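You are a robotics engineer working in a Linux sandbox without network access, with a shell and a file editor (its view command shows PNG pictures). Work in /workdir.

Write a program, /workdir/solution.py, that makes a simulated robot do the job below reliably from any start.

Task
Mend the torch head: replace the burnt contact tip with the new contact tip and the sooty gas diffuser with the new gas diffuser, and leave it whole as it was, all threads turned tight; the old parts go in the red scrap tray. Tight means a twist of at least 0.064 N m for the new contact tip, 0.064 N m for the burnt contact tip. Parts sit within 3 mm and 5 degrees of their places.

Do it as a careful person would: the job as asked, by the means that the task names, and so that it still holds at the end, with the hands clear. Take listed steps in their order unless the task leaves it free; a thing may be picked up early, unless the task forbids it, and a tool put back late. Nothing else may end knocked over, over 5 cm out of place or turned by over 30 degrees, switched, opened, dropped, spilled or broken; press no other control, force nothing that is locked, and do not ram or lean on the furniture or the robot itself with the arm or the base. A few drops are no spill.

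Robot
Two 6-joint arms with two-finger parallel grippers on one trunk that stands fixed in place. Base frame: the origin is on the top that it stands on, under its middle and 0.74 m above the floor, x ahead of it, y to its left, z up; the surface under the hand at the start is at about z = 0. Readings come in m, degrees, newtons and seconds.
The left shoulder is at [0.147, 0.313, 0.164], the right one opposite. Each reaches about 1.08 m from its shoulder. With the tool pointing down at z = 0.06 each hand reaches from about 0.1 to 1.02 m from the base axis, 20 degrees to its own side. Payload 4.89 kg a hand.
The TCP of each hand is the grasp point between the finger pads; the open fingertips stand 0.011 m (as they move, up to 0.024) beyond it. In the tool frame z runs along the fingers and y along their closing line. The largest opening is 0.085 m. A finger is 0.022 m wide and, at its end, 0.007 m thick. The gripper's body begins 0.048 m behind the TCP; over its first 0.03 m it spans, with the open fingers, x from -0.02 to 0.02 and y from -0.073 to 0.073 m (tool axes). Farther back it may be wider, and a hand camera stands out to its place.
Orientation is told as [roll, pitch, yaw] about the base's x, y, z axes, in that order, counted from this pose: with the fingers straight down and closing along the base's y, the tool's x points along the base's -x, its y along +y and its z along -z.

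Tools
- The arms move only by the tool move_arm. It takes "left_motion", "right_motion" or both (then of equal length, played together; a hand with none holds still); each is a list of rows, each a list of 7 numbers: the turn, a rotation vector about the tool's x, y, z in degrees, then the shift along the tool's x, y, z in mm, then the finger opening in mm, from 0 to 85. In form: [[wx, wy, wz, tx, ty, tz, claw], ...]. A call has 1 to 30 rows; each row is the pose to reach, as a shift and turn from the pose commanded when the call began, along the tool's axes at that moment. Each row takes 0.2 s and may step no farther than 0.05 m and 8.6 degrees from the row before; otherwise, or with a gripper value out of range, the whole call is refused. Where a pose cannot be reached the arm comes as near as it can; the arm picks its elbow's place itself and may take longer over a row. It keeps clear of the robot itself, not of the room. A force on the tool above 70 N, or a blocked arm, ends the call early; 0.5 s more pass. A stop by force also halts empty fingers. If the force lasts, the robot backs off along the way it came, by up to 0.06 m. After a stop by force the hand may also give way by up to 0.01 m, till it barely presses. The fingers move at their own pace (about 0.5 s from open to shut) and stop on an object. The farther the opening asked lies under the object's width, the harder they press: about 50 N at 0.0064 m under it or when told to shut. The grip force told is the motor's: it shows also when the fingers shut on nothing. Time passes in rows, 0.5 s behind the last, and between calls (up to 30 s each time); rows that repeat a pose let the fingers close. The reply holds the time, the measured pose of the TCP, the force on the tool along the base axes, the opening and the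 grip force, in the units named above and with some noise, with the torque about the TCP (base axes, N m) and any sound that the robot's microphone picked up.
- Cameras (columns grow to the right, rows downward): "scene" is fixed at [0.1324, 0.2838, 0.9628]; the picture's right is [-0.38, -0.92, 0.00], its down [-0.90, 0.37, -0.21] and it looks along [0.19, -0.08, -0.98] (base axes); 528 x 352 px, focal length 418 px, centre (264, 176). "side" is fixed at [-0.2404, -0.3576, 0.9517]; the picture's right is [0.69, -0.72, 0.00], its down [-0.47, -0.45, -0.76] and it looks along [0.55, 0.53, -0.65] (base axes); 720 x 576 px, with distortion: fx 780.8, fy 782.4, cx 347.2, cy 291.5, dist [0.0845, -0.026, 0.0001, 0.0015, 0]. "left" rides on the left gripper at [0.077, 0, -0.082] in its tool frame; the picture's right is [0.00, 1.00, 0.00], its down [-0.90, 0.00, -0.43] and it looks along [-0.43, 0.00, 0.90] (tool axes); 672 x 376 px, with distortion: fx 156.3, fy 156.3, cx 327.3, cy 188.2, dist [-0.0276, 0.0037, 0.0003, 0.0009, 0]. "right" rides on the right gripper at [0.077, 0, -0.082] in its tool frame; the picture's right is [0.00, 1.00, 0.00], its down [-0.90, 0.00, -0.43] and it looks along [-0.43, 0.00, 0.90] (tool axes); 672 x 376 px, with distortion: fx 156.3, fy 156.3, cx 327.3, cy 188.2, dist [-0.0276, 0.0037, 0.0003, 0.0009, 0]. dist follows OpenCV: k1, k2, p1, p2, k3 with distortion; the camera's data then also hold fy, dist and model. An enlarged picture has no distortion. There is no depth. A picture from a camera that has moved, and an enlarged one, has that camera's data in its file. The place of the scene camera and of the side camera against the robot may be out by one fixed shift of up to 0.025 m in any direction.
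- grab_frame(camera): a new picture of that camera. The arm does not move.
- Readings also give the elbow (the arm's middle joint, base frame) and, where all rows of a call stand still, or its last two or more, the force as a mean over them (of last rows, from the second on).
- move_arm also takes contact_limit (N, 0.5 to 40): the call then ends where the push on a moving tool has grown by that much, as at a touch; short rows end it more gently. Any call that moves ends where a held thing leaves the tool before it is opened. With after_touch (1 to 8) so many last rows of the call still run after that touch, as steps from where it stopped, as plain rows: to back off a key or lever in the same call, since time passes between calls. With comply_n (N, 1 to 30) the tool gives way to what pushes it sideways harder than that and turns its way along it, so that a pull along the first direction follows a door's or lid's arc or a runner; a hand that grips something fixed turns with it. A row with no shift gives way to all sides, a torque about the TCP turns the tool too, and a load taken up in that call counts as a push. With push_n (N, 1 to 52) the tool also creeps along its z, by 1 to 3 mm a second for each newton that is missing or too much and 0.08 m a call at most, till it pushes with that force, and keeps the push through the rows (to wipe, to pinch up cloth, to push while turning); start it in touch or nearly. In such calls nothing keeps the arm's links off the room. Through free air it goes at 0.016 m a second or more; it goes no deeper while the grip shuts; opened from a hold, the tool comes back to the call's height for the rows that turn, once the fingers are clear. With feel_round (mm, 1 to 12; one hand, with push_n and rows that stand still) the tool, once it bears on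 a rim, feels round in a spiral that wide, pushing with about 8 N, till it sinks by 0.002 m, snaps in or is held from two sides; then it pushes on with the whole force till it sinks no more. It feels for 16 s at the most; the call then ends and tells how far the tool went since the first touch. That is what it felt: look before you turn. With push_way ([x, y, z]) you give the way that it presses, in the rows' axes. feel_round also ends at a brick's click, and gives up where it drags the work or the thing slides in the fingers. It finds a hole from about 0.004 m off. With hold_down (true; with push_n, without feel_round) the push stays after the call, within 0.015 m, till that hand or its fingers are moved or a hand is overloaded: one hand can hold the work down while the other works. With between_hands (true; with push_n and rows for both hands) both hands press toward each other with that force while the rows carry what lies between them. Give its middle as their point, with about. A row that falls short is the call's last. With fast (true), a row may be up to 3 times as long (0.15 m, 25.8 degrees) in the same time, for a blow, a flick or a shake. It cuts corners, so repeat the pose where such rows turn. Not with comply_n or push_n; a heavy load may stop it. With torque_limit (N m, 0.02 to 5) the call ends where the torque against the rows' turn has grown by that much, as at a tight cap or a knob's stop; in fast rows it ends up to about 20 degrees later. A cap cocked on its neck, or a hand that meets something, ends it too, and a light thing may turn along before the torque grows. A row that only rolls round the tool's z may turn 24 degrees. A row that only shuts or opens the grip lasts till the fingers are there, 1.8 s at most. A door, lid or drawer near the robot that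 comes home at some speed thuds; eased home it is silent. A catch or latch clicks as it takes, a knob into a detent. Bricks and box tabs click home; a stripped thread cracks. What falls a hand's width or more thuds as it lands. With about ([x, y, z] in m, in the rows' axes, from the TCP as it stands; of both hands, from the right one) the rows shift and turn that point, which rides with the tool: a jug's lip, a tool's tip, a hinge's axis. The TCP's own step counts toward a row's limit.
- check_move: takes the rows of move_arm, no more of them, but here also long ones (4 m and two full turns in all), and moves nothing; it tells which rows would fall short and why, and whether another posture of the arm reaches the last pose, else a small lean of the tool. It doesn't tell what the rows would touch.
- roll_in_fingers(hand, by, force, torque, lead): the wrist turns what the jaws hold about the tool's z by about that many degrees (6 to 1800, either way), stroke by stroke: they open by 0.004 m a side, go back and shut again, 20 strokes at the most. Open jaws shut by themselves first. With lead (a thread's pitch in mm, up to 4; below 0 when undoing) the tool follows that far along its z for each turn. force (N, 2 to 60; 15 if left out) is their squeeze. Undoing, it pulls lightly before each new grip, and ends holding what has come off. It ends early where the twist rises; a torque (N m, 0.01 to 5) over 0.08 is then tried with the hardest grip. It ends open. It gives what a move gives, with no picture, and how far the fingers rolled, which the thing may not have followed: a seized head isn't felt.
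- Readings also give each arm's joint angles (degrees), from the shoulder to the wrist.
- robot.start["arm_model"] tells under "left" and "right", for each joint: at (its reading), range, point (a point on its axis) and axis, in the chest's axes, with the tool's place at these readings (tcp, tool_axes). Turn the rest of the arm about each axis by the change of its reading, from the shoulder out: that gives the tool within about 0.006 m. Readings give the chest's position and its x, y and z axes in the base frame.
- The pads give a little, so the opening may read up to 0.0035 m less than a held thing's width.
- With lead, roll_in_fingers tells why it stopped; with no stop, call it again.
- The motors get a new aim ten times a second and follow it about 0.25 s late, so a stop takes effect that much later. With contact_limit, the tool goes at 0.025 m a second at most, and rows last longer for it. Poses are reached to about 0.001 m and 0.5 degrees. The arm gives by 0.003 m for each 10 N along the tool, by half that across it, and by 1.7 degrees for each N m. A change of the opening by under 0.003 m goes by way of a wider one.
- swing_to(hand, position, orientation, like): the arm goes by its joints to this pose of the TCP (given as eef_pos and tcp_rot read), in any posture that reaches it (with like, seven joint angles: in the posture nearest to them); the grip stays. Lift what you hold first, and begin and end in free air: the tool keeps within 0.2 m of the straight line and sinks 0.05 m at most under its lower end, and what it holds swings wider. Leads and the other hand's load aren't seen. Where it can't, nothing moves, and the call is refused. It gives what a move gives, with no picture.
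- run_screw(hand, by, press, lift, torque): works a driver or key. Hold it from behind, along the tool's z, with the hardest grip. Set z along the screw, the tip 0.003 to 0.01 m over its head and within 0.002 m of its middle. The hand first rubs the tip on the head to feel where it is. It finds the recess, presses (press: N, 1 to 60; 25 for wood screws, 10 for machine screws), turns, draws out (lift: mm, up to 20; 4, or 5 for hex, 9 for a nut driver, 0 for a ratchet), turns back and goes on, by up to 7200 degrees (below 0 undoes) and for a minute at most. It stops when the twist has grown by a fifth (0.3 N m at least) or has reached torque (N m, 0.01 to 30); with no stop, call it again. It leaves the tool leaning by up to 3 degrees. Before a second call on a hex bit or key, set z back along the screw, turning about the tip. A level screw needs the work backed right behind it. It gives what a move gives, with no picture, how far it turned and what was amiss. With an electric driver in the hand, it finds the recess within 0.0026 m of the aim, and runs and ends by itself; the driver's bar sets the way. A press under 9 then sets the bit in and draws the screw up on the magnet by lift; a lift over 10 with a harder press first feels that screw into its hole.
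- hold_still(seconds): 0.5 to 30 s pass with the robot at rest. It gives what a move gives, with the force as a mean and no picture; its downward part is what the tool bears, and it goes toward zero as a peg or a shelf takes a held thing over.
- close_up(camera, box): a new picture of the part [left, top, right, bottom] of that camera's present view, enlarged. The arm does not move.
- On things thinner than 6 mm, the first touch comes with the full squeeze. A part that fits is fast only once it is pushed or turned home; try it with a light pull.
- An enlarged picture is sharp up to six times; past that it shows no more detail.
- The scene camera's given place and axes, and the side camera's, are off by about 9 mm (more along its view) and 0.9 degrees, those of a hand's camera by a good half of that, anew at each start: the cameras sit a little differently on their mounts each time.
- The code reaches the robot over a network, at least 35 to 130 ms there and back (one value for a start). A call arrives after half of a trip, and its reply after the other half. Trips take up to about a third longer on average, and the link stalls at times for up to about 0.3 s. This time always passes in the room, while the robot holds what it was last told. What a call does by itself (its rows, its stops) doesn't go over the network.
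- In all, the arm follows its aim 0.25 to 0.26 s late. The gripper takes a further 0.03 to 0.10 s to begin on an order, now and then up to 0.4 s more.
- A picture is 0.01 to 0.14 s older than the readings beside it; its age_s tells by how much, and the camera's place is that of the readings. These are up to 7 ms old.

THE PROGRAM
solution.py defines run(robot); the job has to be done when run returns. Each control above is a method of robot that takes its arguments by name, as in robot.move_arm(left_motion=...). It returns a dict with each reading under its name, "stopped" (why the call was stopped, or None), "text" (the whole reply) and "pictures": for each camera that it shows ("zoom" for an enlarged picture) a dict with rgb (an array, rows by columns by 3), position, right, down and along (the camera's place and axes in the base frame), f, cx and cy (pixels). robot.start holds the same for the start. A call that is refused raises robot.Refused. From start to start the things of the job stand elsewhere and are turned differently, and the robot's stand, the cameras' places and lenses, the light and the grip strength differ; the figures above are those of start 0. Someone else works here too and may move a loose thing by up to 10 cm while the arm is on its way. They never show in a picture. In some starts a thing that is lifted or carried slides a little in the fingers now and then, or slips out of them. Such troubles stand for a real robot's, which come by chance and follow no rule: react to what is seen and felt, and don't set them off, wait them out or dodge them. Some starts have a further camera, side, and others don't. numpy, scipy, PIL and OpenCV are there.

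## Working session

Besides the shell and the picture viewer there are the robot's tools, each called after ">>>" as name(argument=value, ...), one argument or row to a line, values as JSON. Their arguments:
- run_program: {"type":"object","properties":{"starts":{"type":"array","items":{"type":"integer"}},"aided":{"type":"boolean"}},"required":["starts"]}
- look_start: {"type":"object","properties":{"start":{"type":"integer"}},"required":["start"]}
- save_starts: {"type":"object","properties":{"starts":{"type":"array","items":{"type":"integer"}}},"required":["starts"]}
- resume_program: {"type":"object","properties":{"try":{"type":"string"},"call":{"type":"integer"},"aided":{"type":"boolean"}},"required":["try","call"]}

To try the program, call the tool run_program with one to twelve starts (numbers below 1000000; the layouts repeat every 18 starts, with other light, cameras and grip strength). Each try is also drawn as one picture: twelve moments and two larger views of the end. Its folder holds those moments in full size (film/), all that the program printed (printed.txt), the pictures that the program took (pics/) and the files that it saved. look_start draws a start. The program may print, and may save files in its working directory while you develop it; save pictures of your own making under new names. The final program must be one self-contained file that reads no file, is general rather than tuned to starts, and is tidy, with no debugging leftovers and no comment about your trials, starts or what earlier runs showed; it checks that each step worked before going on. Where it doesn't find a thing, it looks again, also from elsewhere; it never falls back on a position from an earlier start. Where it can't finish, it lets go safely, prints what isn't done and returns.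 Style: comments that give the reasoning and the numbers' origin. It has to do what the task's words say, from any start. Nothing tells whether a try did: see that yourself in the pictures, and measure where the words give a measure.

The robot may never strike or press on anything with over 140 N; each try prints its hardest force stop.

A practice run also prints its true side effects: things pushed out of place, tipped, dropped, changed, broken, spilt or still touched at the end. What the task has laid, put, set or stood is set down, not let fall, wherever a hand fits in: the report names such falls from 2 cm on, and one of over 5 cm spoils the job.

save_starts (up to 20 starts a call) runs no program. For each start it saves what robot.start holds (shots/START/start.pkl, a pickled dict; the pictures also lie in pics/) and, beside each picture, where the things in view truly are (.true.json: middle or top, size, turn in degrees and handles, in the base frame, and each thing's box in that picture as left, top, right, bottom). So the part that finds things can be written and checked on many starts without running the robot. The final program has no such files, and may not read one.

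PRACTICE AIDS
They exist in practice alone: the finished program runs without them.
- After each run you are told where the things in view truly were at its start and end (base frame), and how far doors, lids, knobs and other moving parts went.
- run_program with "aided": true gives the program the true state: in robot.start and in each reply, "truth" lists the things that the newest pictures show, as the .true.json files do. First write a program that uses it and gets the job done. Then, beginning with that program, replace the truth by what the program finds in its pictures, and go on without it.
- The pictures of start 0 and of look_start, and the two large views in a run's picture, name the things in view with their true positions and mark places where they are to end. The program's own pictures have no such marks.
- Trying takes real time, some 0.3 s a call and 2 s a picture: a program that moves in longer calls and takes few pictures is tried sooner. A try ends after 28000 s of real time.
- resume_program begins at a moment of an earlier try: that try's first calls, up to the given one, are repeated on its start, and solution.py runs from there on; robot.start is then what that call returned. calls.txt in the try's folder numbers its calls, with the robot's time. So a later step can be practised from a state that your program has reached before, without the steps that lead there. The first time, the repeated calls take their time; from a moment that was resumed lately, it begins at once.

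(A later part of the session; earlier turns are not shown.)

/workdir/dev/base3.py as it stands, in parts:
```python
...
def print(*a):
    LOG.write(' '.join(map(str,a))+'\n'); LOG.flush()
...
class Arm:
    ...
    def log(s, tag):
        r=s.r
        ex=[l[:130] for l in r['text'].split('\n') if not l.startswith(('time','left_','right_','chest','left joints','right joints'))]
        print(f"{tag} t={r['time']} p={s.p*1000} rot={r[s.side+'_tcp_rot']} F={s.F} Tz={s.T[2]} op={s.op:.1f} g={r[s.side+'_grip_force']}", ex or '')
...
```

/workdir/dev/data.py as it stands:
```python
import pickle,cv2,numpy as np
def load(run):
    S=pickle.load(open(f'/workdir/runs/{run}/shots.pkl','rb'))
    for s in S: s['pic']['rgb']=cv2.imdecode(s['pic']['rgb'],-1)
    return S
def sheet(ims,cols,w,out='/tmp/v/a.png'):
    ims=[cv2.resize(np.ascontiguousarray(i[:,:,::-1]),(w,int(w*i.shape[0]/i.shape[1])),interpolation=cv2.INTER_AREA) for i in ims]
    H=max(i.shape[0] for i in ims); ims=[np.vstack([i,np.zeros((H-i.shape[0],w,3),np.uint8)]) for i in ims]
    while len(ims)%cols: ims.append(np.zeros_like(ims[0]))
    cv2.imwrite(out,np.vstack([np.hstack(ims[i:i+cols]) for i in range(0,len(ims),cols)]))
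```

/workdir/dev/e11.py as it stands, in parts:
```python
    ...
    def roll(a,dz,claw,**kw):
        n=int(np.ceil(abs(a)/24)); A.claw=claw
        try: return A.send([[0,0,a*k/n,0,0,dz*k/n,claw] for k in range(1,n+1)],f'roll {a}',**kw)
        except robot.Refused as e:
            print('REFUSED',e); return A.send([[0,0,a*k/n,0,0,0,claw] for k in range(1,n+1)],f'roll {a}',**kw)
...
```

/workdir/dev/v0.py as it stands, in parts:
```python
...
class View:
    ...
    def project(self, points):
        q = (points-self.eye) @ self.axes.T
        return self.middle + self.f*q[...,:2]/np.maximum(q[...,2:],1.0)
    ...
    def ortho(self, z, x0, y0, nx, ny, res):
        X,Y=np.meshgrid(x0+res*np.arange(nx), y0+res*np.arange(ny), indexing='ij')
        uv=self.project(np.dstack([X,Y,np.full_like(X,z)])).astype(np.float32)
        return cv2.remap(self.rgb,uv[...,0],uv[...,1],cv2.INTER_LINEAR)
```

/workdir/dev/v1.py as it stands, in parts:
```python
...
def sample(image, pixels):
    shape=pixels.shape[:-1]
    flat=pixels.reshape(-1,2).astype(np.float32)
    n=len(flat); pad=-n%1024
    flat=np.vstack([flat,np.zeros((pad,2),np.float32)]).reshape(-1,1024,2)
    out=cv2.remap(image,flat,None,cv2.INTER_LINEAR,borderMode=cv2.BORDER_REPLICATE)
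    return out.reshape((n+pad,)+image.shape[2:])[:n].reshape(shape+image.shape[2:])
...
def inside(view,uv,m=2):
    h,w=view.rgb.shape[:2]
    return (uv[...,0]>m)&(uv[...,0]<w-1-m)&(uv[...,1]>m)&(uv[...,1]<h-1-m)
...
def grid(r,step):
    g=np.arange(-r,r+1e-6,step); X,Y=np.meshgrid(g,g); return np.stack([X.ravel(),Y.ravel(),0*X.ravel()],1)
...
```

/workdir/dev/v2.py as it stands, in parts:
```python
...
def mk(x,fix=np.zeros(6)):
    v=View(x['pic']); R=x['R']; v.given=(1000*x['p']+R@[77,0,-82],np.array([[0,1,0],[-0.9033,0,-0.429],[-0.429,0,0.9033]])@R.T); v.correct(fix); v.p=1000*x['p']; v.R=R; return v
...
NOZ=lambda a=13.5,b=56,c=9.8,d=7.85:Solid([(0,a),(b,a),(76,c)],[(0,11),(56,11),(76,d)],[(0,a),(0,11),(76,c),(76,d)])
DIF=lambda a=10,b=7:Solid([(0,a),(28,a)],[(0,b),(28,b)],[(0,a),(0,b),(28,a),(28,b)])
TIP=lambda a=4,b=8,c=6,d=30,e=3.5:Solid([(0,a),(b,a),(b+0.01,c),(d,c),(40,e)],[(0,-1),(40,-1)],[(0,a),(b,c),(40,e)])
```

View /tmp/v/a.png

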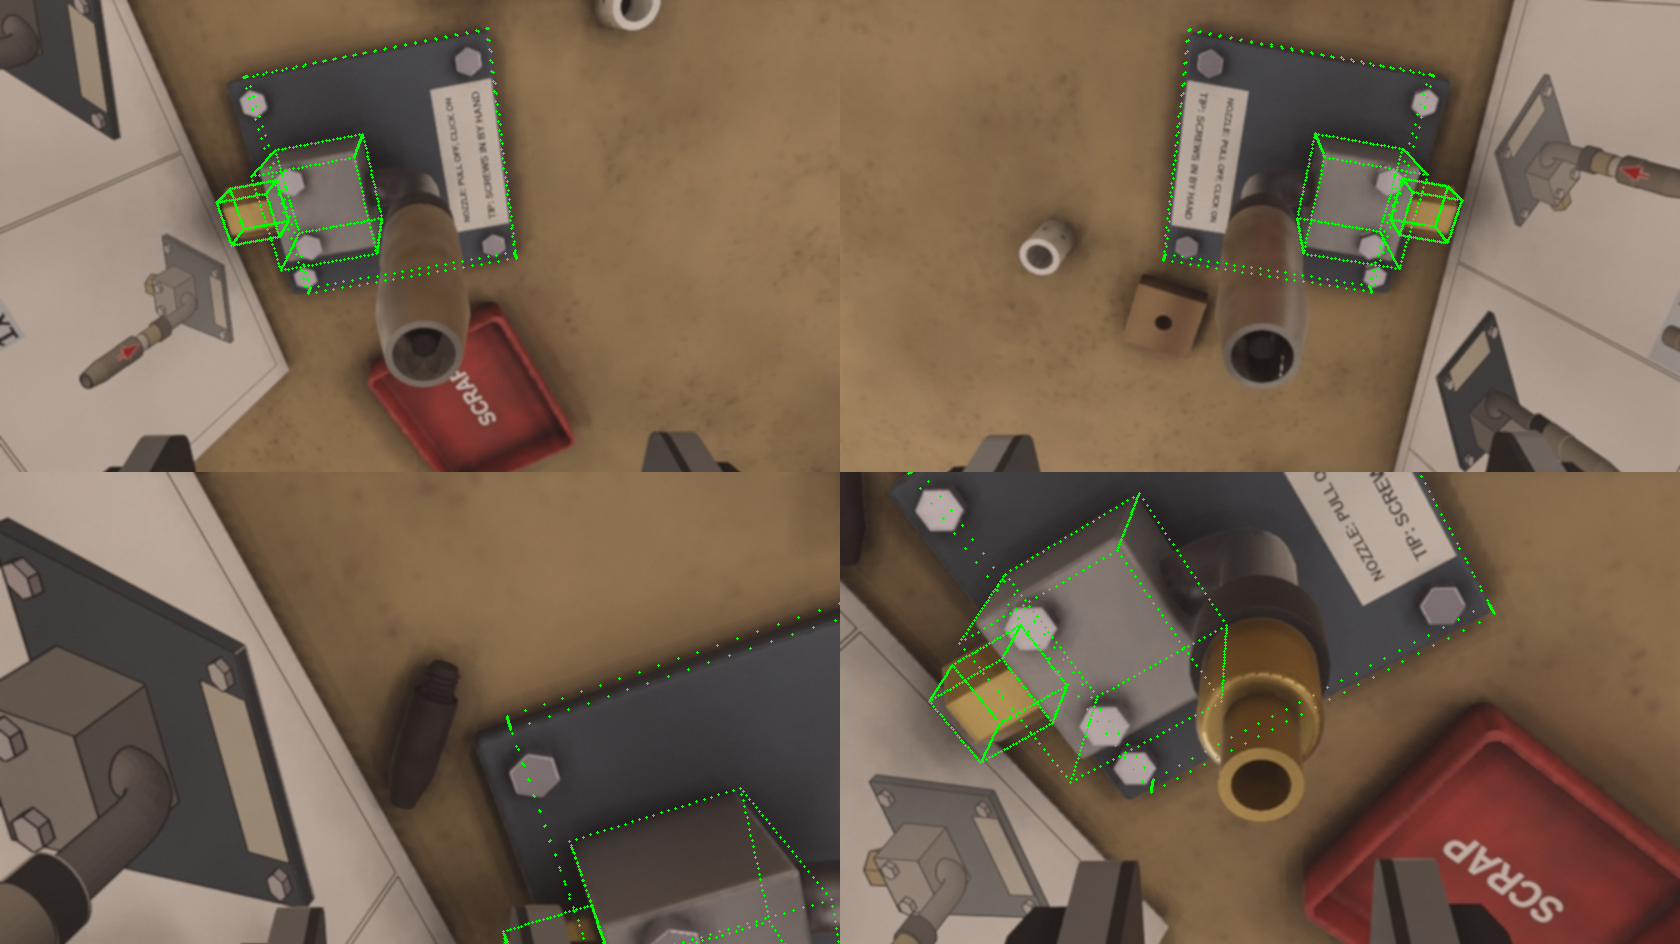

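```bash
cd /workdir
cat > /tmp/t7.py <<'E'
import sys; sys.path.insert(0,'/workdir/dev')
from v2 import *
import collections
np.set_printoptions(precision=2,suppress=True,linewidth=200)
FIX=pickle.load(open('/tmp/fix.pkl','rb'))
SOL={'shroud nozzle':NOZ(),'new gas diffuser':DIF(),'sooty gas diffuser':DIF(),'new contact tip':TIP(),'burnt contact tip':TIP()}
D=collections.defaultdict(list)
for run,key in [(f'012_start{s}',s) for s in (0,1,2,5,7,10,13,16)]+[(f'014_start{s}',f'014_{s}') for s in (2,3,5)]:
    S=load(run); fix=FIX[key]; v=mk([x for x in S if x['tag']=='survey2'][0],fix)
    c=1000*np.array([t for t in S[0]['truth'] if t['name']=='shroud nozzle'][0]['centre'])
    W=np.percentile(sample(v.rgb,v.project(c*[1,1,0]+[-28,0,8]+grid(1,0.1)*[12,34,0])),75,axis=0)
    def feat(px):
        l=np.log((px+4.0)/(W+4)); return np.stack([l[...,0]-l[...,1],l[...,1]-l[...,2],l[...,1]],-1)
    print(run,W,'table',np.median(feat(v.rgb.reshape(-1,3)),0),'plate',np.median(feat(sample(v.rgb,v.project(c*[1,1,0]+[0,45,8]+grid(8,1)))),0))
    for x in S:
        if x['tag'].startswith('hand'): continue
        v=mk(x,fix)
        for t in x['truth']:
            if 'centre' not in t: continue
            c=1000*np.array(t['centre'])
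            if not inside(v,v.project(c),25): continue
            if t['name'] in SOL and c[2]<60:
                sol=SOL[t['name']]
                if t['tilt'] in (0,180):
                    a=np.linspace(0,6.28,20); r={76:8.8,28:8.5,40:2}[int(sol.length)]
                    D[t['name']+' top'].append(np.median(feat(sample(v.rgb,v.project(c+np.stack([r*np.cos(a),r*np.sin(a),0*a+sol.length/2],1)))),0))
                else: D[t['name']+' lying'].append(np.median(feat(sample(v.rgb,v.project(c+grid(sol.radius*.6,1)))),0))
            if t['name']=='red scrap tray': D['tray'].append(np.median(feat(sample(v.rgb,v.project(c+grid(30,3)))),0))
            if t['name']=='wooden tip block': D['block'].append(np.median(feat(sample(v.rgb,v.project(c+7*UP+grid(12,3)))),0))
for k,a in D.items(): a=np.array(a); print(k.ljust(26),len(a),np.percentile(a,2,axis=0),np.median(a,0),np.percentile(a,98,axis=0))
E
python3 /tmp/t7.py
```

```text
012_start0 [186. 178. 168.] table [ 0.12  0.24 -0.42] plate [-0.07 -0.11 -0.85]
012_start1 [198. 199. 196.] table [ 0.12  0.23 -0.39] plate [-0.07 -0.11 -0.84]
012_start2 [180. 164. 151.] table [ 0.12  0.24 -0.41] plate [-0.06 -0.11 -0.85]
012_start5 [173. 166. 158.] table [ 0.12  0.24 -0.43] plate [-0.07 -0.12 -0.87]
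012_start7 [201. 193. 182.] table [ 0.12  0.24 -0.41] plate [-0.06 -0.11 -0.85]
012_start10 [189. 183. 173.] table [ 0.12  0.24 -0.41] plate [-0.06 -0.1  -0.87]
012_start13 [182. 175. 168.] table [ 0.12  0.24 -0.41] plate [-0.07 -0.12 -0.87]
012_start16 [180. 176. 171.] table [ 0.12  0.24 -0.42] plate [-0.08 -0.12 -0.85]
014_start2 [180. 164. 152.] table [ 0.12  0.25 -0.41] plate [-0.06 -0.1  -0.85]
014_start3 [180. 174. 164.] table [ 0.13  0.24 -0.42] plate [-0.06 -0.11 -0.84]
014_start5 [182. 176. 167.] table [ 0.13  0.23 -0.42] plate [-0.06 -0.12 -0.89]
new gas diffuser top       105 [-0.01 -0.02 -0.42] [-0.   -0.01  0.07] [0.04 0.07 0.19]
new contact tip top        82 [ 0.03  0.   -0.74] [ 0.36  0.31 -0.44] [ 0.45  0.37 -0.2 ]
block                      79 [ 0.18  0.21 -0.75] [ 0.19  0.24 -0.61] [ 0.2   0.26 -0.45]
shroud nozzle top          38 [ 0.   -0.01 -0.67] [ 0.03  0.02 -0.25] [ 0.12  0.12 -0.07]
sooty gas diffuser top     25 [ 0.12  0.08 -0.96] [ 0.13  0.1  -0.8 ] [ 0.14  0.13 -0.7 ]
tray                       55 [ 0.63 -0.01 -1.19] [ 0.67  0.01 -1.05] [ 0.69  0.02 -0.95]
shroud nozzle lying        31 [ 0.02 -0.   -0.49] [ 0.03  0.02 -0.17] [ 0.04  0.03 -0.04]
burnt contact tip lying    14 [ 0.11 -0.03 -1.5 ] [ 0.12 -0.01 -1.41] [ 0.13  0.01 -1.3 ]
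new contact tip lying      17 [ 0.39  0.32 -0.78] [ 0.44  0.34 -0.67] [ 0.47  0.35 -0.34]
sooty gas diffuser lying   7 [ 0.15  0.1  -0.9 ] [ 0.16  0.1  -0.86] [ 0.16  0.11 -0.76]
```

```bash
cd /workdir
cat > /tmp/t8.py <<'E'
import sys; sys.path.insert(0,'/workdir/dev')
from v2 import *
S=load('012_start16'); FIX=pickle.load(open('/tmp/fix.pkl','rb'))
v=mk(S[0],FIX[16]); im=v.ortho(0,-150,-250,400,500,1.0)
for x in (0,50,100): cv2.line(im,(0,x+150),(30,x+150),(0,255,0)); cv2.circle(im,(250,x+150),2,(0,255,0),-1)
a=cv2.imread('shots/16/pics/000_scene.png')[:,:,::-1]
b=cv2.imread('shots/0/pics/000_side.png')[20:180,120:280,::-1]
sheet([im,np.ascontiguousarray(a[150:,100:]),np.ascontiguousarray(b)],3,520)
import json
for s in range(18):
    d=json.load(open(f'shots/{s}/pics/000_scene.true.json')); T={t['name']:t for t in d if 'centre' in t}
    for c in ('right','left','side'):
        try: T.update({t['name']:t for t in json.load(open(f'shots/{s}/pics/000_{c}.true.json')) if 'centre' in t})
        except Exception: pass
    st=pickle.load(open(f'shots/{s}/start.pkl','rb'))
    print(s,*[(k[:3]+k[4:7],[int(1000*a) for a in T[k]['centre'][:2]]) for k in ('shroud nozzle','new contact tip','new gas diffuser','red scrap tray','wooden tip block','torch leaflet') if k in T], np.round(st['left_eef_pos'],2), st['left_tcp_rot'][2], np.round(st['right_eef_pos'],2))
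E
rm -f /tmp/v/a.png; python3 /tmp/t8.py | tr -d "'(),"
```

```text
0 [0.4  0.52 0.36] 0.0 [0.39 0.05 0.4 ]
1 [0.41 0.38 0.44] 0.0 [ 0.39 -0.03  0.46]
2 [0.44 0.34 0.44] 0.0 [ 0.47 -0.05  0.42]
3 [0.47 0.31 0.44] 0.0 [ 0.47 -0.05  0.43]
4 [0.48 0.56 0.46] 0.0 [0.39 0.02 0.44]
5 [0.46 0.66 0.43] 0.0 [0.39 0.05 0.38]
6 [0.48 0.44 0.37] 0.0 [ 0.47 -0.06  0.41]
7 [0.54 0.37 0.38] 0.0 [ 0.38 -0.09  0.46]
8 [0.41 0.56 0.43] 0.0 [0.39 0.01 0.44]
9 [0.46 0.5  0.38] 0.0 [0.38 0.06 0.38]
10 [0.48 0.59 0.37] 0.0 [0.39 0.01 0.44]
11 [0.51 0.24 0.42] 0.0 [ 0.54 -0.14  0.37]
12 [0.39 0.48 0.38] 0.0 [0.39 0.05 0.33]
13 [0.49 0.52 0.37] 0.0 [0.47 0.01 0.4 ]
14 [0.51 0.47 0.38] 0.0 [0.39 0.02 0.38]
15 [0.43 0.36 0.43] 0.0 [ 0.47 -0.08  0.42]
16 [0.42 0.37 0.45] 0.0 [0.47 0.   0.42]
17 [0.51 0.4  0.42] 0.0 [ 0.39 -0.01  0.38]
```

View /tmp/v/a.png

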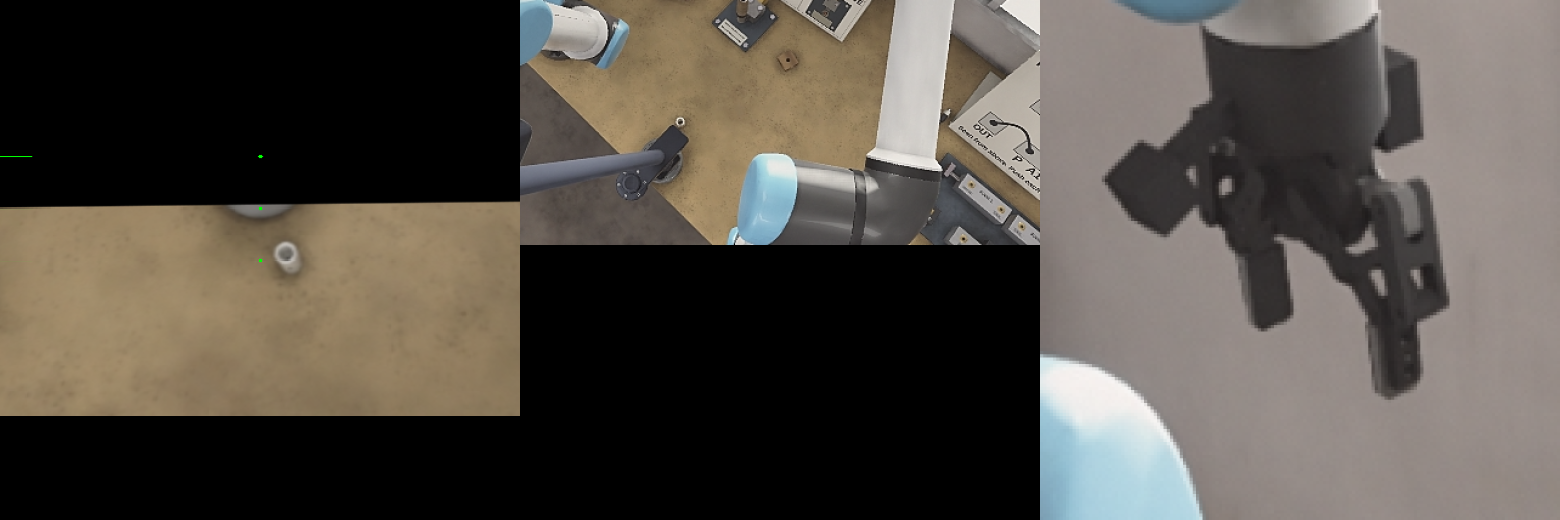

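```bash
cd /workdir; cat > dev/src/a_head.py <<'E'
"""Mend the torch head: change the contact tip and the gas diffuser.

The leaflet gives the order. Nozzle off (it pulls off), diffuser off, burnt tip
unscrewed; then the new tip screwed in, the new diffuser slid over it and the
nozzle clicked on. The right hand does all of it and sees with its own camera,
whose mount it first measures on the torch.

Units: mm, degrees, N and N m; base frame, with the table top at z = 0.
A hand pose is (x, y, z, yaw, tilt). The fingers always close along a level
line, and a positive tilt about that line raises the camera's side.
"""
from collections import namedtuple

import cv2
import numpy as np
from scipy.optimize import least_squares
from scipy.spatial.transform import Rotation

UP = np.array([0.0, 0.0, 1.0])

# The torch and its mount, as measured in enlarged pictures.
PLATE_TOP = 8.0
LABEL_SIZE = (30.4, 76.4)   # the white label on the plate
LABEL_TO_AXIS = 28.0        # from the label's middle to the torch's axis
HOLDER_TOP = 145.0          # the mouth of the threaded tip holder
THREAD_START = 143.0        # a tip drops this far into the mouth before it bites
PITCH = 1.5

# The task asks for 0.064 N m. About twice that is well clear of the torque
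# reading's noise (0.02 N m) and is still only finger tight.
TIGHT = 0.125

# The gripper. Nearly shut, its fingertips stand 23 mm beyond the TCP.
PAD_END, PAD_START, PAD_HALF_WIDTH = 23.0, -14.0, 11.0
MAX_OPENING = 85.0
SQUEEZE = 10.0              # aiming this far under a part's width gives the full grip
TILT_RANGE = (-38.0, 62.0)  # beyond these the camera or the palm nears the table
YAW_RANGE = (-120.0, 200.0)  # what the right wrist turns through over this table

# Colours as tones (log R/G, log G/B, log G) against the label's white, which
# takes out the light's strength and cast. Each comes with its spread.
Colour = namedtuple('Colour', 'tone spread')
TABLE = Colour((0.12, 0.24, -0.43), (0.035, 0.06, 0.22))
TRAY_RED = Colour((0.65, 0.02, -1.05), (0.14, 0.10, 0.50))
WOOD = Colour((0.195, 0.24, -0.62), (0.025, 0.05, 0.20))
PAPER = Colour((0.0, 0.0, 0.0), (0.05, 0.07, 0.25))
COPPER = Colour((0.41, 0.33, -0.60), (0.08, 0.07, 0.45))
STEEL = Colour((0.03, 0.03, -0.25), (0.045, 0.06, 0.30))
CERAMIC = Colour((0.01, 0.01, -0.03), (0.05, 0.06, 0.28))
SOOT = Colour((0.14, 0.10, -0.90), (0.045, 0.05, 0.22))
BURNT = Colour((0.12, 0.0, -1.33), (0.06, 0.06, 0.22))

# Where a part is: the middle of its foot and its axis, from foot to top.
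Pose = namedtuple('Pose', 'foot axis')
# A solid to keep clear of: a box (its axes in columns) padded by a radius.
Box = namedtuple('Box', 'centre axes half pad')


class Setback(Exception):
    """A step did not work; it can be tried again after a new look."""


def unit(v):
    return v / np.maximum(np.linalg.norm(v, axis=-1, keepdims=True), 1e-9)


def heading(yaw):
    return np.array([np.cos(np.radians(yaw)), np.sin(np.radians(yaw)), 0.0])


def yaw_of(direction):
    return np.degrees(np.arctan2(direction[1], direction[0]))


def turned(yaw):
    return np.column_stack([heading(yaw), heading(yaw + 90), UP])


def tool_axes(yaw, tilt, roll=0.0):
    """The tool's axes in columns; at zero angles the fingers point down."""
    return Rotation.from_euler('xyz', [roll, tilt, yaw], degrees=True).as_matrix() * [-1, 1, -1]


def frame_along(axis):
    """Some axes, in columns, whose z is the given one."""
    side = unit(np.cross(axis, UP if abs(axis[2]) < 0.9 else heading(90)))
    return np.column_stack([side, np.cross(axis, side), axis])


def lattice(xs, ys, zs=(0.0,)):
    return np.stack(np.meshgrid(xs, ys, zs, indexing='ij'), -1).reshape(-1, 3).astype(float)


def spread(reach, step):
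    """Values from -reach to reach that include zero."""
    return step * np.arange(-int(reach / step), int(reach / step) + 1)


def circle(radius, z, count):
    """Points on a level circle round the z axis, and its tangents there."""
    out = np.array([heading(360 * (k + 0.5) / count) for k in range(count)])
    return radius * out + z * UP, np.cross(UP, out)


def level_box(centre, half, yaw=0.0, pad=0.0):
    return Box(np.array(centre, float), turned(yaw), np.array(half, float), pad)


def corners(box):
    return box.centre + (lattice((-1, 1), (-1, 1), (-1, 1)) * (box.half + box.pad)) @ box.axes.T


def distance(box, points):
    """From the box's surface to each point; below zero inside."""
    out = abs((points - box.centre) @ box.axes) - box.half
    return np.linalg.norm(np.maximum(out, 0), axis=-1) + np.minimum(out.max(-1), 0) - box.pad


def covers(box, points, margin=0.0):
    """Whether points lie over a level box, seen from above."""
    return (abs((points - box.centre) @ box.axes)[..., :2] < box.half[:2] + margin).all(-1)


class Shape:
    """A turned part, given by (height, radius) pairs from its foot up."""

    def __init__(self, outside, bore, rims, barrel, grip, seat):
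        self.outside, self.bore = np.array(outside, float), np.array(bore, float)
        self.rims = rims        # the circles that show as edges
        self.barrel = barrel    # the heights between which it has its full width
        self.grip = grip        # the TCP's height over the foot in a straight grip
        self.seat = seat        # the foot's height on the torch when home
        self.length = self.outside[-1, 0]
        self.radius = self.outside[:, 1].max()
        self.gap = self.radius / 5  # spacing of model points and of search steps

    def centre(self, pose):
        return pose.foot + pose.axis * self.length / 2

    def box(self, pose):
        return Box(self.centre(pose), frame_along(pose.axis),
                   np.array([0, 0, self.length / 2]), self.radius)

    def resting(self, centre, axis, floor):
        """The pose in which it stands or lies on a floor under that centre."""
        height = self.length / 2 if abs(axis[2]) > 0.5 else self.radius
        return Pose(np.array([*centre[:2], floor + height]) - axis * self.length / 2, axis)

    def hidden(self, points, eye):
        """Which of its own points the part hides from an eye in its own frame."""
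        steps = np.linspace(0.3, np.sqrt(self.length + self.radius), 40) ** 2
        rays = points[:, None] + steps[:, None] * unit(eye - points)[:, None]
        z, r, skin = rays[..., 2], np.hypot(rays[..., 0], rays[..., 1]), 0.12
        return ((z > skin) & (z < self.length - skin) & (r < np.interp(z, *self.outside.T) - skin)
                & (r > np.interp(z, *self.bore.T) + skin)).any(1)

    def outline(self, pose, eye):
        """The edges that an eye sees: points and tangents in the part's own frame."""
        eye = (eye - pose.foot) @ frame_along(pose.axis)
        edges = [circle(r, z, int(2 * np.pi * r / self.gap)) for z, r in self.rims]
        for (z0, r0), (z1, r1) in zip(self.outside[:-1], self.outside[1:]):
            count = int((z1 - z0) / self.gap)
            if count == 0:
                continue
            # A cone shows two straight edges, where the line of sight grazes it.
            cosine = (r0 + (r1 - r0) / (z1 - z0) * (eye[2] - z0)) / (np.hypot(*eye[:2]) + 1e-6)
            for sign in (1, -1) if abs(cosine) < 1 else ():
                out = heading(yaw_of(eye) + sign * np.degrees(np.arccos(cosine)))
                low, high = r0 * out + z0 * UP, r1 * out + z1 * UP
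                share = (np.arange(count)[:, None] + 0.5) / count
                edges.append((low + share * (high - low), np.tile(unit(high - low), (count, 1))))
        points, tangents = (np.vstack(column) for column in zip(*edges))
        seen = ~self.hidden(points, eye)
        return points[seen], tangents[seen]

    def face(self, pose, eye):
        """Points, in its own frame, that face the eye. Only these show the part's
        own colour: at a glancing angle the metal mirrors the table."""
        eye = (eye - pose.foot) @ frame_along(pose.axis)
        patches = []
        for end, sign in ((0, -1), (-1, 1)):
            radius = (self.outside[end, 1] + max(self.bore[end, 1], 0)) / 2
            patches.append((circle(radius, self.outside[end, 0], 16)[0], np.tile(sign * UP, (16, 1))))
        for z in np.linspace(0.1, 0.9, 6) * self.length:
            points, tangents = circle(np.interp(z, *self.outside.T), z, 16)
            patches.append((points, np.cross(tangents, UP)))
        points, normals = (np.vstack(column) for column in zip(*patches))
        facing = (normals * unit(eye - points)).sum(1)
        return points[facing > 0.85 * facing.max()]


# Sizes as measured in enlarged pictures. The grips leave the fingertips 7 mm or
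# more over the foot, clear of the table and of the torch's shoulders.
NOZZLE = Shape(outside=[(0, 13.5), (56, 13.5), (76, 9.8)], bore=[(0, 11), (56, 11), (76, 7.85)],
               rims=[(0, 13.5), (0, 11), (76, 9.8), (76, 7.85)], barrel=(0, 56), grip=45, seat=105)
DIFFUSER = Shape(outside=[(0, 10), (28, 10)], bore=[(0, 7), (28, 7)],
                 rims=[(0, 10), (0, 7), (28, 10), (28, 7)], barrel=(0, 28), grip=30, seat=127)
TIP = Shape(outside=[(0, 4), (8, 4), (8.01, 6), (30, 6), (40, 3.5)], bore=[(0, -1), (40, -1)],
            rims=[(0, 4), (8, 6), (40, 3.5)], barrel=(8, 30), grip=36, seat=137)


class Part:
    def __init__(self, name, shape, colour):
        self.name, self.shape, self.colour = name, shape, colour
        self.pose = None    # where it was last seen or put, while not in the hand
        self.near = None    # where to begin looking when that is not known


E
cat > dev/src/b_vision.py <<'E'
# ---------------------------------------------------------------- seeing


def sample(image, pixels):
    """The image's values at any array of pixel positions."""
    flat = pixels.reshape(-1, 2).astype(np.float32)
    count = len(flat)
    rows = np.vstack([flat, np.zeros((-count % 1024, 2), np.float32)]).reshape(-1, 1024, 2)
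    values = cv2.remap(image, rows, None, cv2.INTER_LINEAR, borderMode=cv2.BORDER_REPLICATE)
    return values.reshape(-1, *image.shape[2:])[:count].reshape(pixels.shape[:-1] + image.shape[2:])


class View:
    """An enlarged, and so undistorted, picture of the hand camera.

    Its place is worked out from the TCP reading and the camera's mount. What is
    seen and where the hand goes then share one frame, whatever its own error.
    """

    def __init__(self, picture, tcp, axes, mount, white=None):
        self.rgb = np.ascontiguousarray(picture['rgb'], np.float32)
        self.smooth = cv2.GaussianBlur(self.rgb, (0, 0), 0.8)
        self.focal, self.middle = picture['f'], np.array([picture['cx'], picture['cy']])
        self.tcp, self.tool, self.white = tcp, axes, white
        self.set_mount(mount)

    def set_mount(self, mount):
        place, axes = mount
        self.eye, self.axes = self.tcp + self.tool @ place, axes @ self.tool.T

    def project(self, points):
        seen = (points - self.eye) @ self.axes.T
        return self.middle + self.focal * seen[..., :2] / np.maximum(seen[..., 2:], 1.0)

    def on_level(self, pixels, z):
        """Where the rays through these pixels meet the height z."""
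        flat = (np.asarray(pixels, float) - self.middle) / self.focal
        rays = np.concatenate([flat, np.ones_like(flat[..., :1])], -1) @ self.axes
        return self.eye + rays * (z - self.eye[2]) / np.minimum(rays[..., 2:], -0.01)

    def shows(self, pixels, margin=2):
        size = np.array(self.rgb.shape[1::-1])
        return ((pixels > margin) & (pixels < size - 1 - margin)).all(-1)

    def scale(self, point):
        """Pixels a millimetre at that point."""
        return self.focal / ((point - self.eye) @ self.axes[2])

    def likeness(self, colour):
        """For each pixel, 1 where it has that colour and 0 where it is far from it."""
        light = np.log((self.smooth + 4) / (self.white + 4))    # 4 calms the grain in the dark
        red, green, blue = light.transpose(2, 0, 1)
        off = (np.dstack([red - green, green - blue, green]) - colour.tone) / colour.spread
        return np.exp(-0.5 * (off ** 2).sum(2)).astype(np.float32)

    def edge_field(self, blur):
        """For each pixel the direction of its edge as (cos, sin) of twice the angle,
        so that dark-to-light and light-to-dark count alike. Its length levels off
        at 1, so that one strong edge cannot outvote many faint ones."""
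        image = cv2.GaussianBlur(self.rgb, (0, 0), blur)
        dx, dy = cv2.Sobel(image, -1, 1, 0) * blur / 8, cv2.Sobel(image, -1, 0, 1) * blur / 8
        xx, yy, xy = (dx * dx).sum(2), (dy * dy).sum(2), (dx * dy).sum(2)
        field = np.dstack([xx - yy, 2 * xy]) / (xx + yy + 4.0 ** 2)[..., None]
        field[[0, -1]] = field[:, [0, -1]] = 0
        return field

    def across(self, points, tangents):
        """The pixels of edge points and the edges' normals in the picture."""
        pixels = self.project(points)
        along = unit(self.project(points + 0.1 * tangents) - pixels)
        return pixels, along[:, ::-1] * [-1, 1]

    def agreement(self, field, points, tangents, shifts):
        """How well the picture's edges run along a model's, for each shift of it (1 at best)."""
        nx, ny = self.across(points, tangents)[1].T
        wanted = np.column_stack([nx * nx - ny * ny, 2 * nx * ny])
        return (sample(field, self.project(points + shifts[:, None])) * wanted).sum(-1).mean(-1)

    def nearest_edges(self, pixels, normals, reach):
        """How far along each normal the picture has an edge, and how sure that is."""
        steps = spread(reach + 1, 0.5)
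        lines = pixels[:, None] + steps[:, None] * normals[:, None]
        beside = (normals[:, ::-1] * [1.5, -1.5])[:, None]
        colours = sum(sample(self.smooth, lines + k * beside) for k in (-1, 0, 1)) / 3
        slope, steps = np.linalg.norm(colours[:, 2:] - colours[:, :-2], axis=-1), steps[2:-2]
        before, at, after = slope[:, :-2], slope[:, 1:-1], slope[:, 2:]
        peaks = (at >= before) & (at > after)
        best = (peaks * np.sqrt(at) * np.exp(-(steps / reach) ** 2)).argmax(1)
        before, at, after = (v[np.arange(len(best)), best] for v in (before, at, after))
        between = np.clip((before - after) / np.minimum(before - 2 * at + after, -1e-6), -1, 1) / 4
        return steps[best] + between, at ** 2 / (at ** 2 + 5.0 ** 2) * peaks.any(1) * self.shows(pixels)

    def fit(self, model, start, leeway, reaches=(5, 3, 2, 2)):
        """Moves a model's edges onto the picture's, to a fraction of a pixel.

        model(values) gives points and tangents; leeway says how far each value
        may be off. Returns the values and the share of points that met an edge.
        """
        values, stiffness = np.array(start, float), np.diag(1 / np.square(leeway, dtype=float))
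        for reach in reaches:
            pixels, normals = self.across(*model(values))
            offsets, sure = self.nearest_edges(pixels, normals, reach)
            rates = np.column_stack([
                ((self.project(model(values + 0.01 * nudge)[0]) - pixels) * normals).sum(1) / 0.01
                for nudge in np.eye(len(values))])
            step = np.zeros(len(values))
            for width in reach * np.array([1, 0.5, 0.25, 0.25, 0.25]):  # strays count less and less
                weights = sure / (1 + ((rates @ step - offsets) / width) ** 2)
                step = np.linalg.solve(rates.T @ (rates * weights[:, None]) + stiffness,
                                       rates.T @ (weights * offsets) + stiffness @ (start - values))
            values += step
        return values, (sure * (abs(rates @ step - offsets) < 1.2)).mean()

    def from_above(self, image, z, centre, half):
        """An image of this view laid out on the level z, a pixel a millimetre,
        and the points that its pixels stand for."""
        xs, ys = centre[0] + spread(half[0], 1), centre[1] + spread(half[1], 1)
        points = lattice(xs, ys, [z]).reshape(len(xs), len(ys), 3)
        pixels = self.project(points)
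        return sample(image, pixels) * self.shows(pixels), points


def patches(mask):
    """The outlines of a mask's patches, the largest first."""
    found = cv2.findContours(mask.astype(np.uint8), cv2.RETR_LIST, cv2.CHAIN_APPROX_NONE)[0]
    return sorted(found, key=cv2.contourArea, reverse=True)


def rectangle_round(outline, points):
    """(x, y, yaw, short side, long side) round a patch in a view from above.
    The yaw runs along the short side, away from the robot."""
    (column, row), (first, second), angle = cv2.minAreaRect(outline)
    yaw = 90 - angle if first < second else -angle
    return np.array([*(points[0, 0, :2] + [row, column]), (yaw + 90) % 180 - 90,
                     min(first, second) + 1, max(first, second) + 1])


def find_labels(view, centre, half):
    """Bright rectangles of the label's size. The white is not known yet, so they
    are cut out at several levels round the table's brightness."""
    grey, points = view.from_above(view.rgb.mean(2), PLATE_TOP, centre, half)
    labels = []
    for level in np.array([1.1, 0.95, 0.8]) * np.median(view.rgb.mean(2)):
        for outline in patches(grey > level):
            label = rectangle_round(outline, points)
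            filled = cv2.contourArea(outline) > 0.75 * label[3] * label[4]
            if filled and (abs(label[3:] / LABEL_SIZE - 1) < [0.2, 0.12]).all():
                labels.append(label)
    return sorted(labels, key=lambda label: np.hypot(*(label[:2] - centre[:2])))


def label_corners(label):
    signs = np.array([[1, 1, 0], [-1, 1, 0], [-1, -1, 0], [1, -1, 0]])
    return [*label[:2], PLATE_TOP] + (signs * [*label[3:] / 2, 0]) @ turned(label[2]).T


def label_edges(label):
    ends = label_corners(label)
    sides = np.roll(ends, -1, 0) - ends
    points = ends + np.linspace(0.08, 0.92, 25)[:, None, None] * sides
    return points.reshape(-1, 3), np.tile(unit(sides), (25, 1))


def rim_edges(top):
    """The two circles of the nozzle's upper rim round the point top."""
    points, tangents = zip(*(circle(radius, 0, 50) for _, radius in NOZZLE.rims[2:]))
    return top + np.vstack(points), np.vstack(tangents)


def calibrate(views, mount, label):
    """Finds the camera's true mount, the label and the top of the nozzle together.

    The given mount is off by some 5 mm, ten times what the diffuser's fit
    allows. With the hand turned to several yaws over the torch, only the true
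    mount makes the label's corners and the nozzle's rim fall on the same points.
    """
    def mounted(error):
        return mount[0] + error[:3], Rotation.from_rotvec(error[3:], degrees=True).as_matrix() @ mount[1]

    def misses(values):
        marks = np.vstack([label_corners(values[6:11]), values[11:]])
        for view in views:
            view.set_mount(mounted(values[:6]))
        off = np.array([view.project(marks) for view in views]) - seen
        # Marks are good to 0.2 pixels; the mount's leeway is that of the robot's data.
        return np.r_[off.ravel() / 0.2, values[:3] / 5, values[3:6] / 0.6, (values[13] - height) / 0.3]

    height = NOZZLE.seat + NOZZLE.length
    top = np.array([*label[:2], height]) + LABEL_TO_AXIS * heading(label[2])
    values = np.r_[np.zeros(6), label, top]
    for reach in (22, 2):   # the second round looks with the mount of the first
        seen = []
        for view in views:
            view.set_mount(mounted(values[:6]))
            labels = find_labels(view, values[6:8], (70, 70))
            if not labels:
                raise Setback('the label on the plate is not in view')
            shifts = lattice(spread(reach, 0.6), spread(reach, 0.6))
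            votes = view.agreement(view.edge_field(1.5), *rim_edges(values[11:]), shifts)
            rim, met = view.fit(rim_edges, values[11:] + shifts[votes.argmax()], (20, 20, 5), (3, 2, 2))
            if met < 0.5:
                raise Setback('the rim of the nozzle is not in view')
            found = view.fit(label_edges, labels[0], (20,) * 5)[0]
            seen.append(view.project(np.vstack([label_corners(found), rim])))
        values = least_squares(misses, values).x
    if np.sqrt(np.mean(misses(values) ** 2)) > 4:
        raise Setback('the views of the torch do not agree')
    return mounted(values[:6]), values[6:11], values[11:]


def find_flat(view, colour, size):
    """A flat box of that colour and size (short side, long side, height), or None."""
    below = view.on_level(np.array(view.rgb.shape[1::-1]) / 2, 0)
    like, points = view.from_above(view.likeness(colour), size[2], below, (260, 480))
    mask = cv2.morphologyEx((like > 0.35).astype(np.uint8), cv2.MORPH_OPEN, np.ones((3, 3), np.uint8))
    for outline in patches(mask)[:5]:
        x, y, yaw, short, long = rectangle_round(outline, points)
        # The walls that face the camera make the patch somewhat larger than the top.
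        if -0.15 < short / size[0] - 1 < 0.3 and -0.15 < long / size[1] - 1 < 0.3:
            def rim(values):
                edges, tangents = label_edges(np.r_[values, size[:2]])
                return edges + (size[2] - PLATE_TOP) * UP, tangents
            shifts = lattice(spread(12, 1), spread(12, 1))
            field = view.edge_field(1.2)
            votes = [view.agreement(field, *rim([x, y, yaw + turn]), shifts) for turn in spread(8, 2)]
            turn, shift = np.unravel_index(np.argmax(votes), np.shape(votes))
            if np.max(votes) > 0.45:
                return level_box([x, y, size[2] / 2] + shifts[shift], np.array(size) / 2,
                                 yaw + spread(8, 2)[turn])
    return None


def find_leaflet(view, torch):
    """A point on the leaflet's front edge and the yaw that leads away behind it, or None."""
    like, points = view.from_above(view.likeness(PAPER), 0, torch + [110, 0, 0], (130, 350))
    mask = cv2.morphologyEx((like > 0.3).astype(np.uint8), cv2.MORPH_CLOSE, np.ones((5, 5), np.uint8))
    sheets = [outline for outline in patches(mask) if cv2.contourArea(outline) > 3000]
    if not sheets:
        return None
    hull = cv2.convexHull(np.vstack(sheets))[:, 0]
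    hull = points[hull[:, 1], hull[:, 0]]
    sides = np.roll(hull, -1, 0) - hull
    inward = unit(np.cross(UP, sides))
    inward *= np.sign(((hull.mean(0) - hull) * inward).sum(1))[:, None]
    front = np.argmax(np.linalg.norm(sides, axis=1) * (inward[:, 0] > 0.7))
    return hull[front] + sides[front] / 2, yaw_of(inward[front])


def placed(shape, pose, eye):
    """The part's visible edges in the base frame, as points and tangents."""
    points, tangents = shape.outline(pose, eye)
    return pose.foot + points @ frame_along(pose.axis).T, tangents @ frame_along(pose.axis).T


def best_match(view, part, trials, posed, leeway, colour_weight=0.5):
    """Searches the picture for a part by its outline and its colour.

    posed(values) is a pose; the first values shift it and the last turns it.
    trials lists (values, other values that only shift it, their handicaps).
    The best few are fitted finely. Returns (pose, share of its edges that were
    met, likeness of its colour).
    """
    shape = part.shape
    scale = view.scale(posed(trials[0][0]).foot)
    field, like = view.edge_field(max(1.0, 0.4 * shape.gap * scale)), view.likeness(part.colour)

    def colour(pose, shifts):
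        face = pose.foot + shape.face(pose, view.eye) @ frame_along(pose.axis).T
        return sample(like, view.project(face + shifts[:, None])).mean(-1)

    rough = []
    for values, shifts, others, handicaps in trials:
        pose = posed(values)
        votes = view.agreement(field, *placed(shape, pose, view.eye), shifts)
        votes += colour_weight * colour(pose, shifts) - handicaps
        k = votes.argmax()
        rough.append((votes[k], others[k], handicaps[k]))

    results = []
    for _, start, handicap in sorted(rough, key=lambda trial: -trial[0])[:5]:
        first = posed(start)
        points, tangents = placed(shape, first, view.eye)

        def model(values):
            pose = posed(values)
            swing = Rotation.from_rotvec(np.cross(first.axis, pose.axis)).as_matrix()
            return pose.foot + (points - first.foot) @ swing.T, tangents @ swing.T
        values, met = view.fit(model, start, leeway, (max(3, 0.8 * shape.gap * scale), 3, 2, 2))
        likeness = colour(posed(values), np.zeros((1, 3)))[0]
        results.append((met + colour_weight * likeness - handicap, posed(values), met, likeness))
    return max(results, key=lambda result: result[0])[1:]


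E
python3 - <<'E'
print(open('/workdir/dev/src/a_head.py').read().count('\n'))
E
```

```text
208
```

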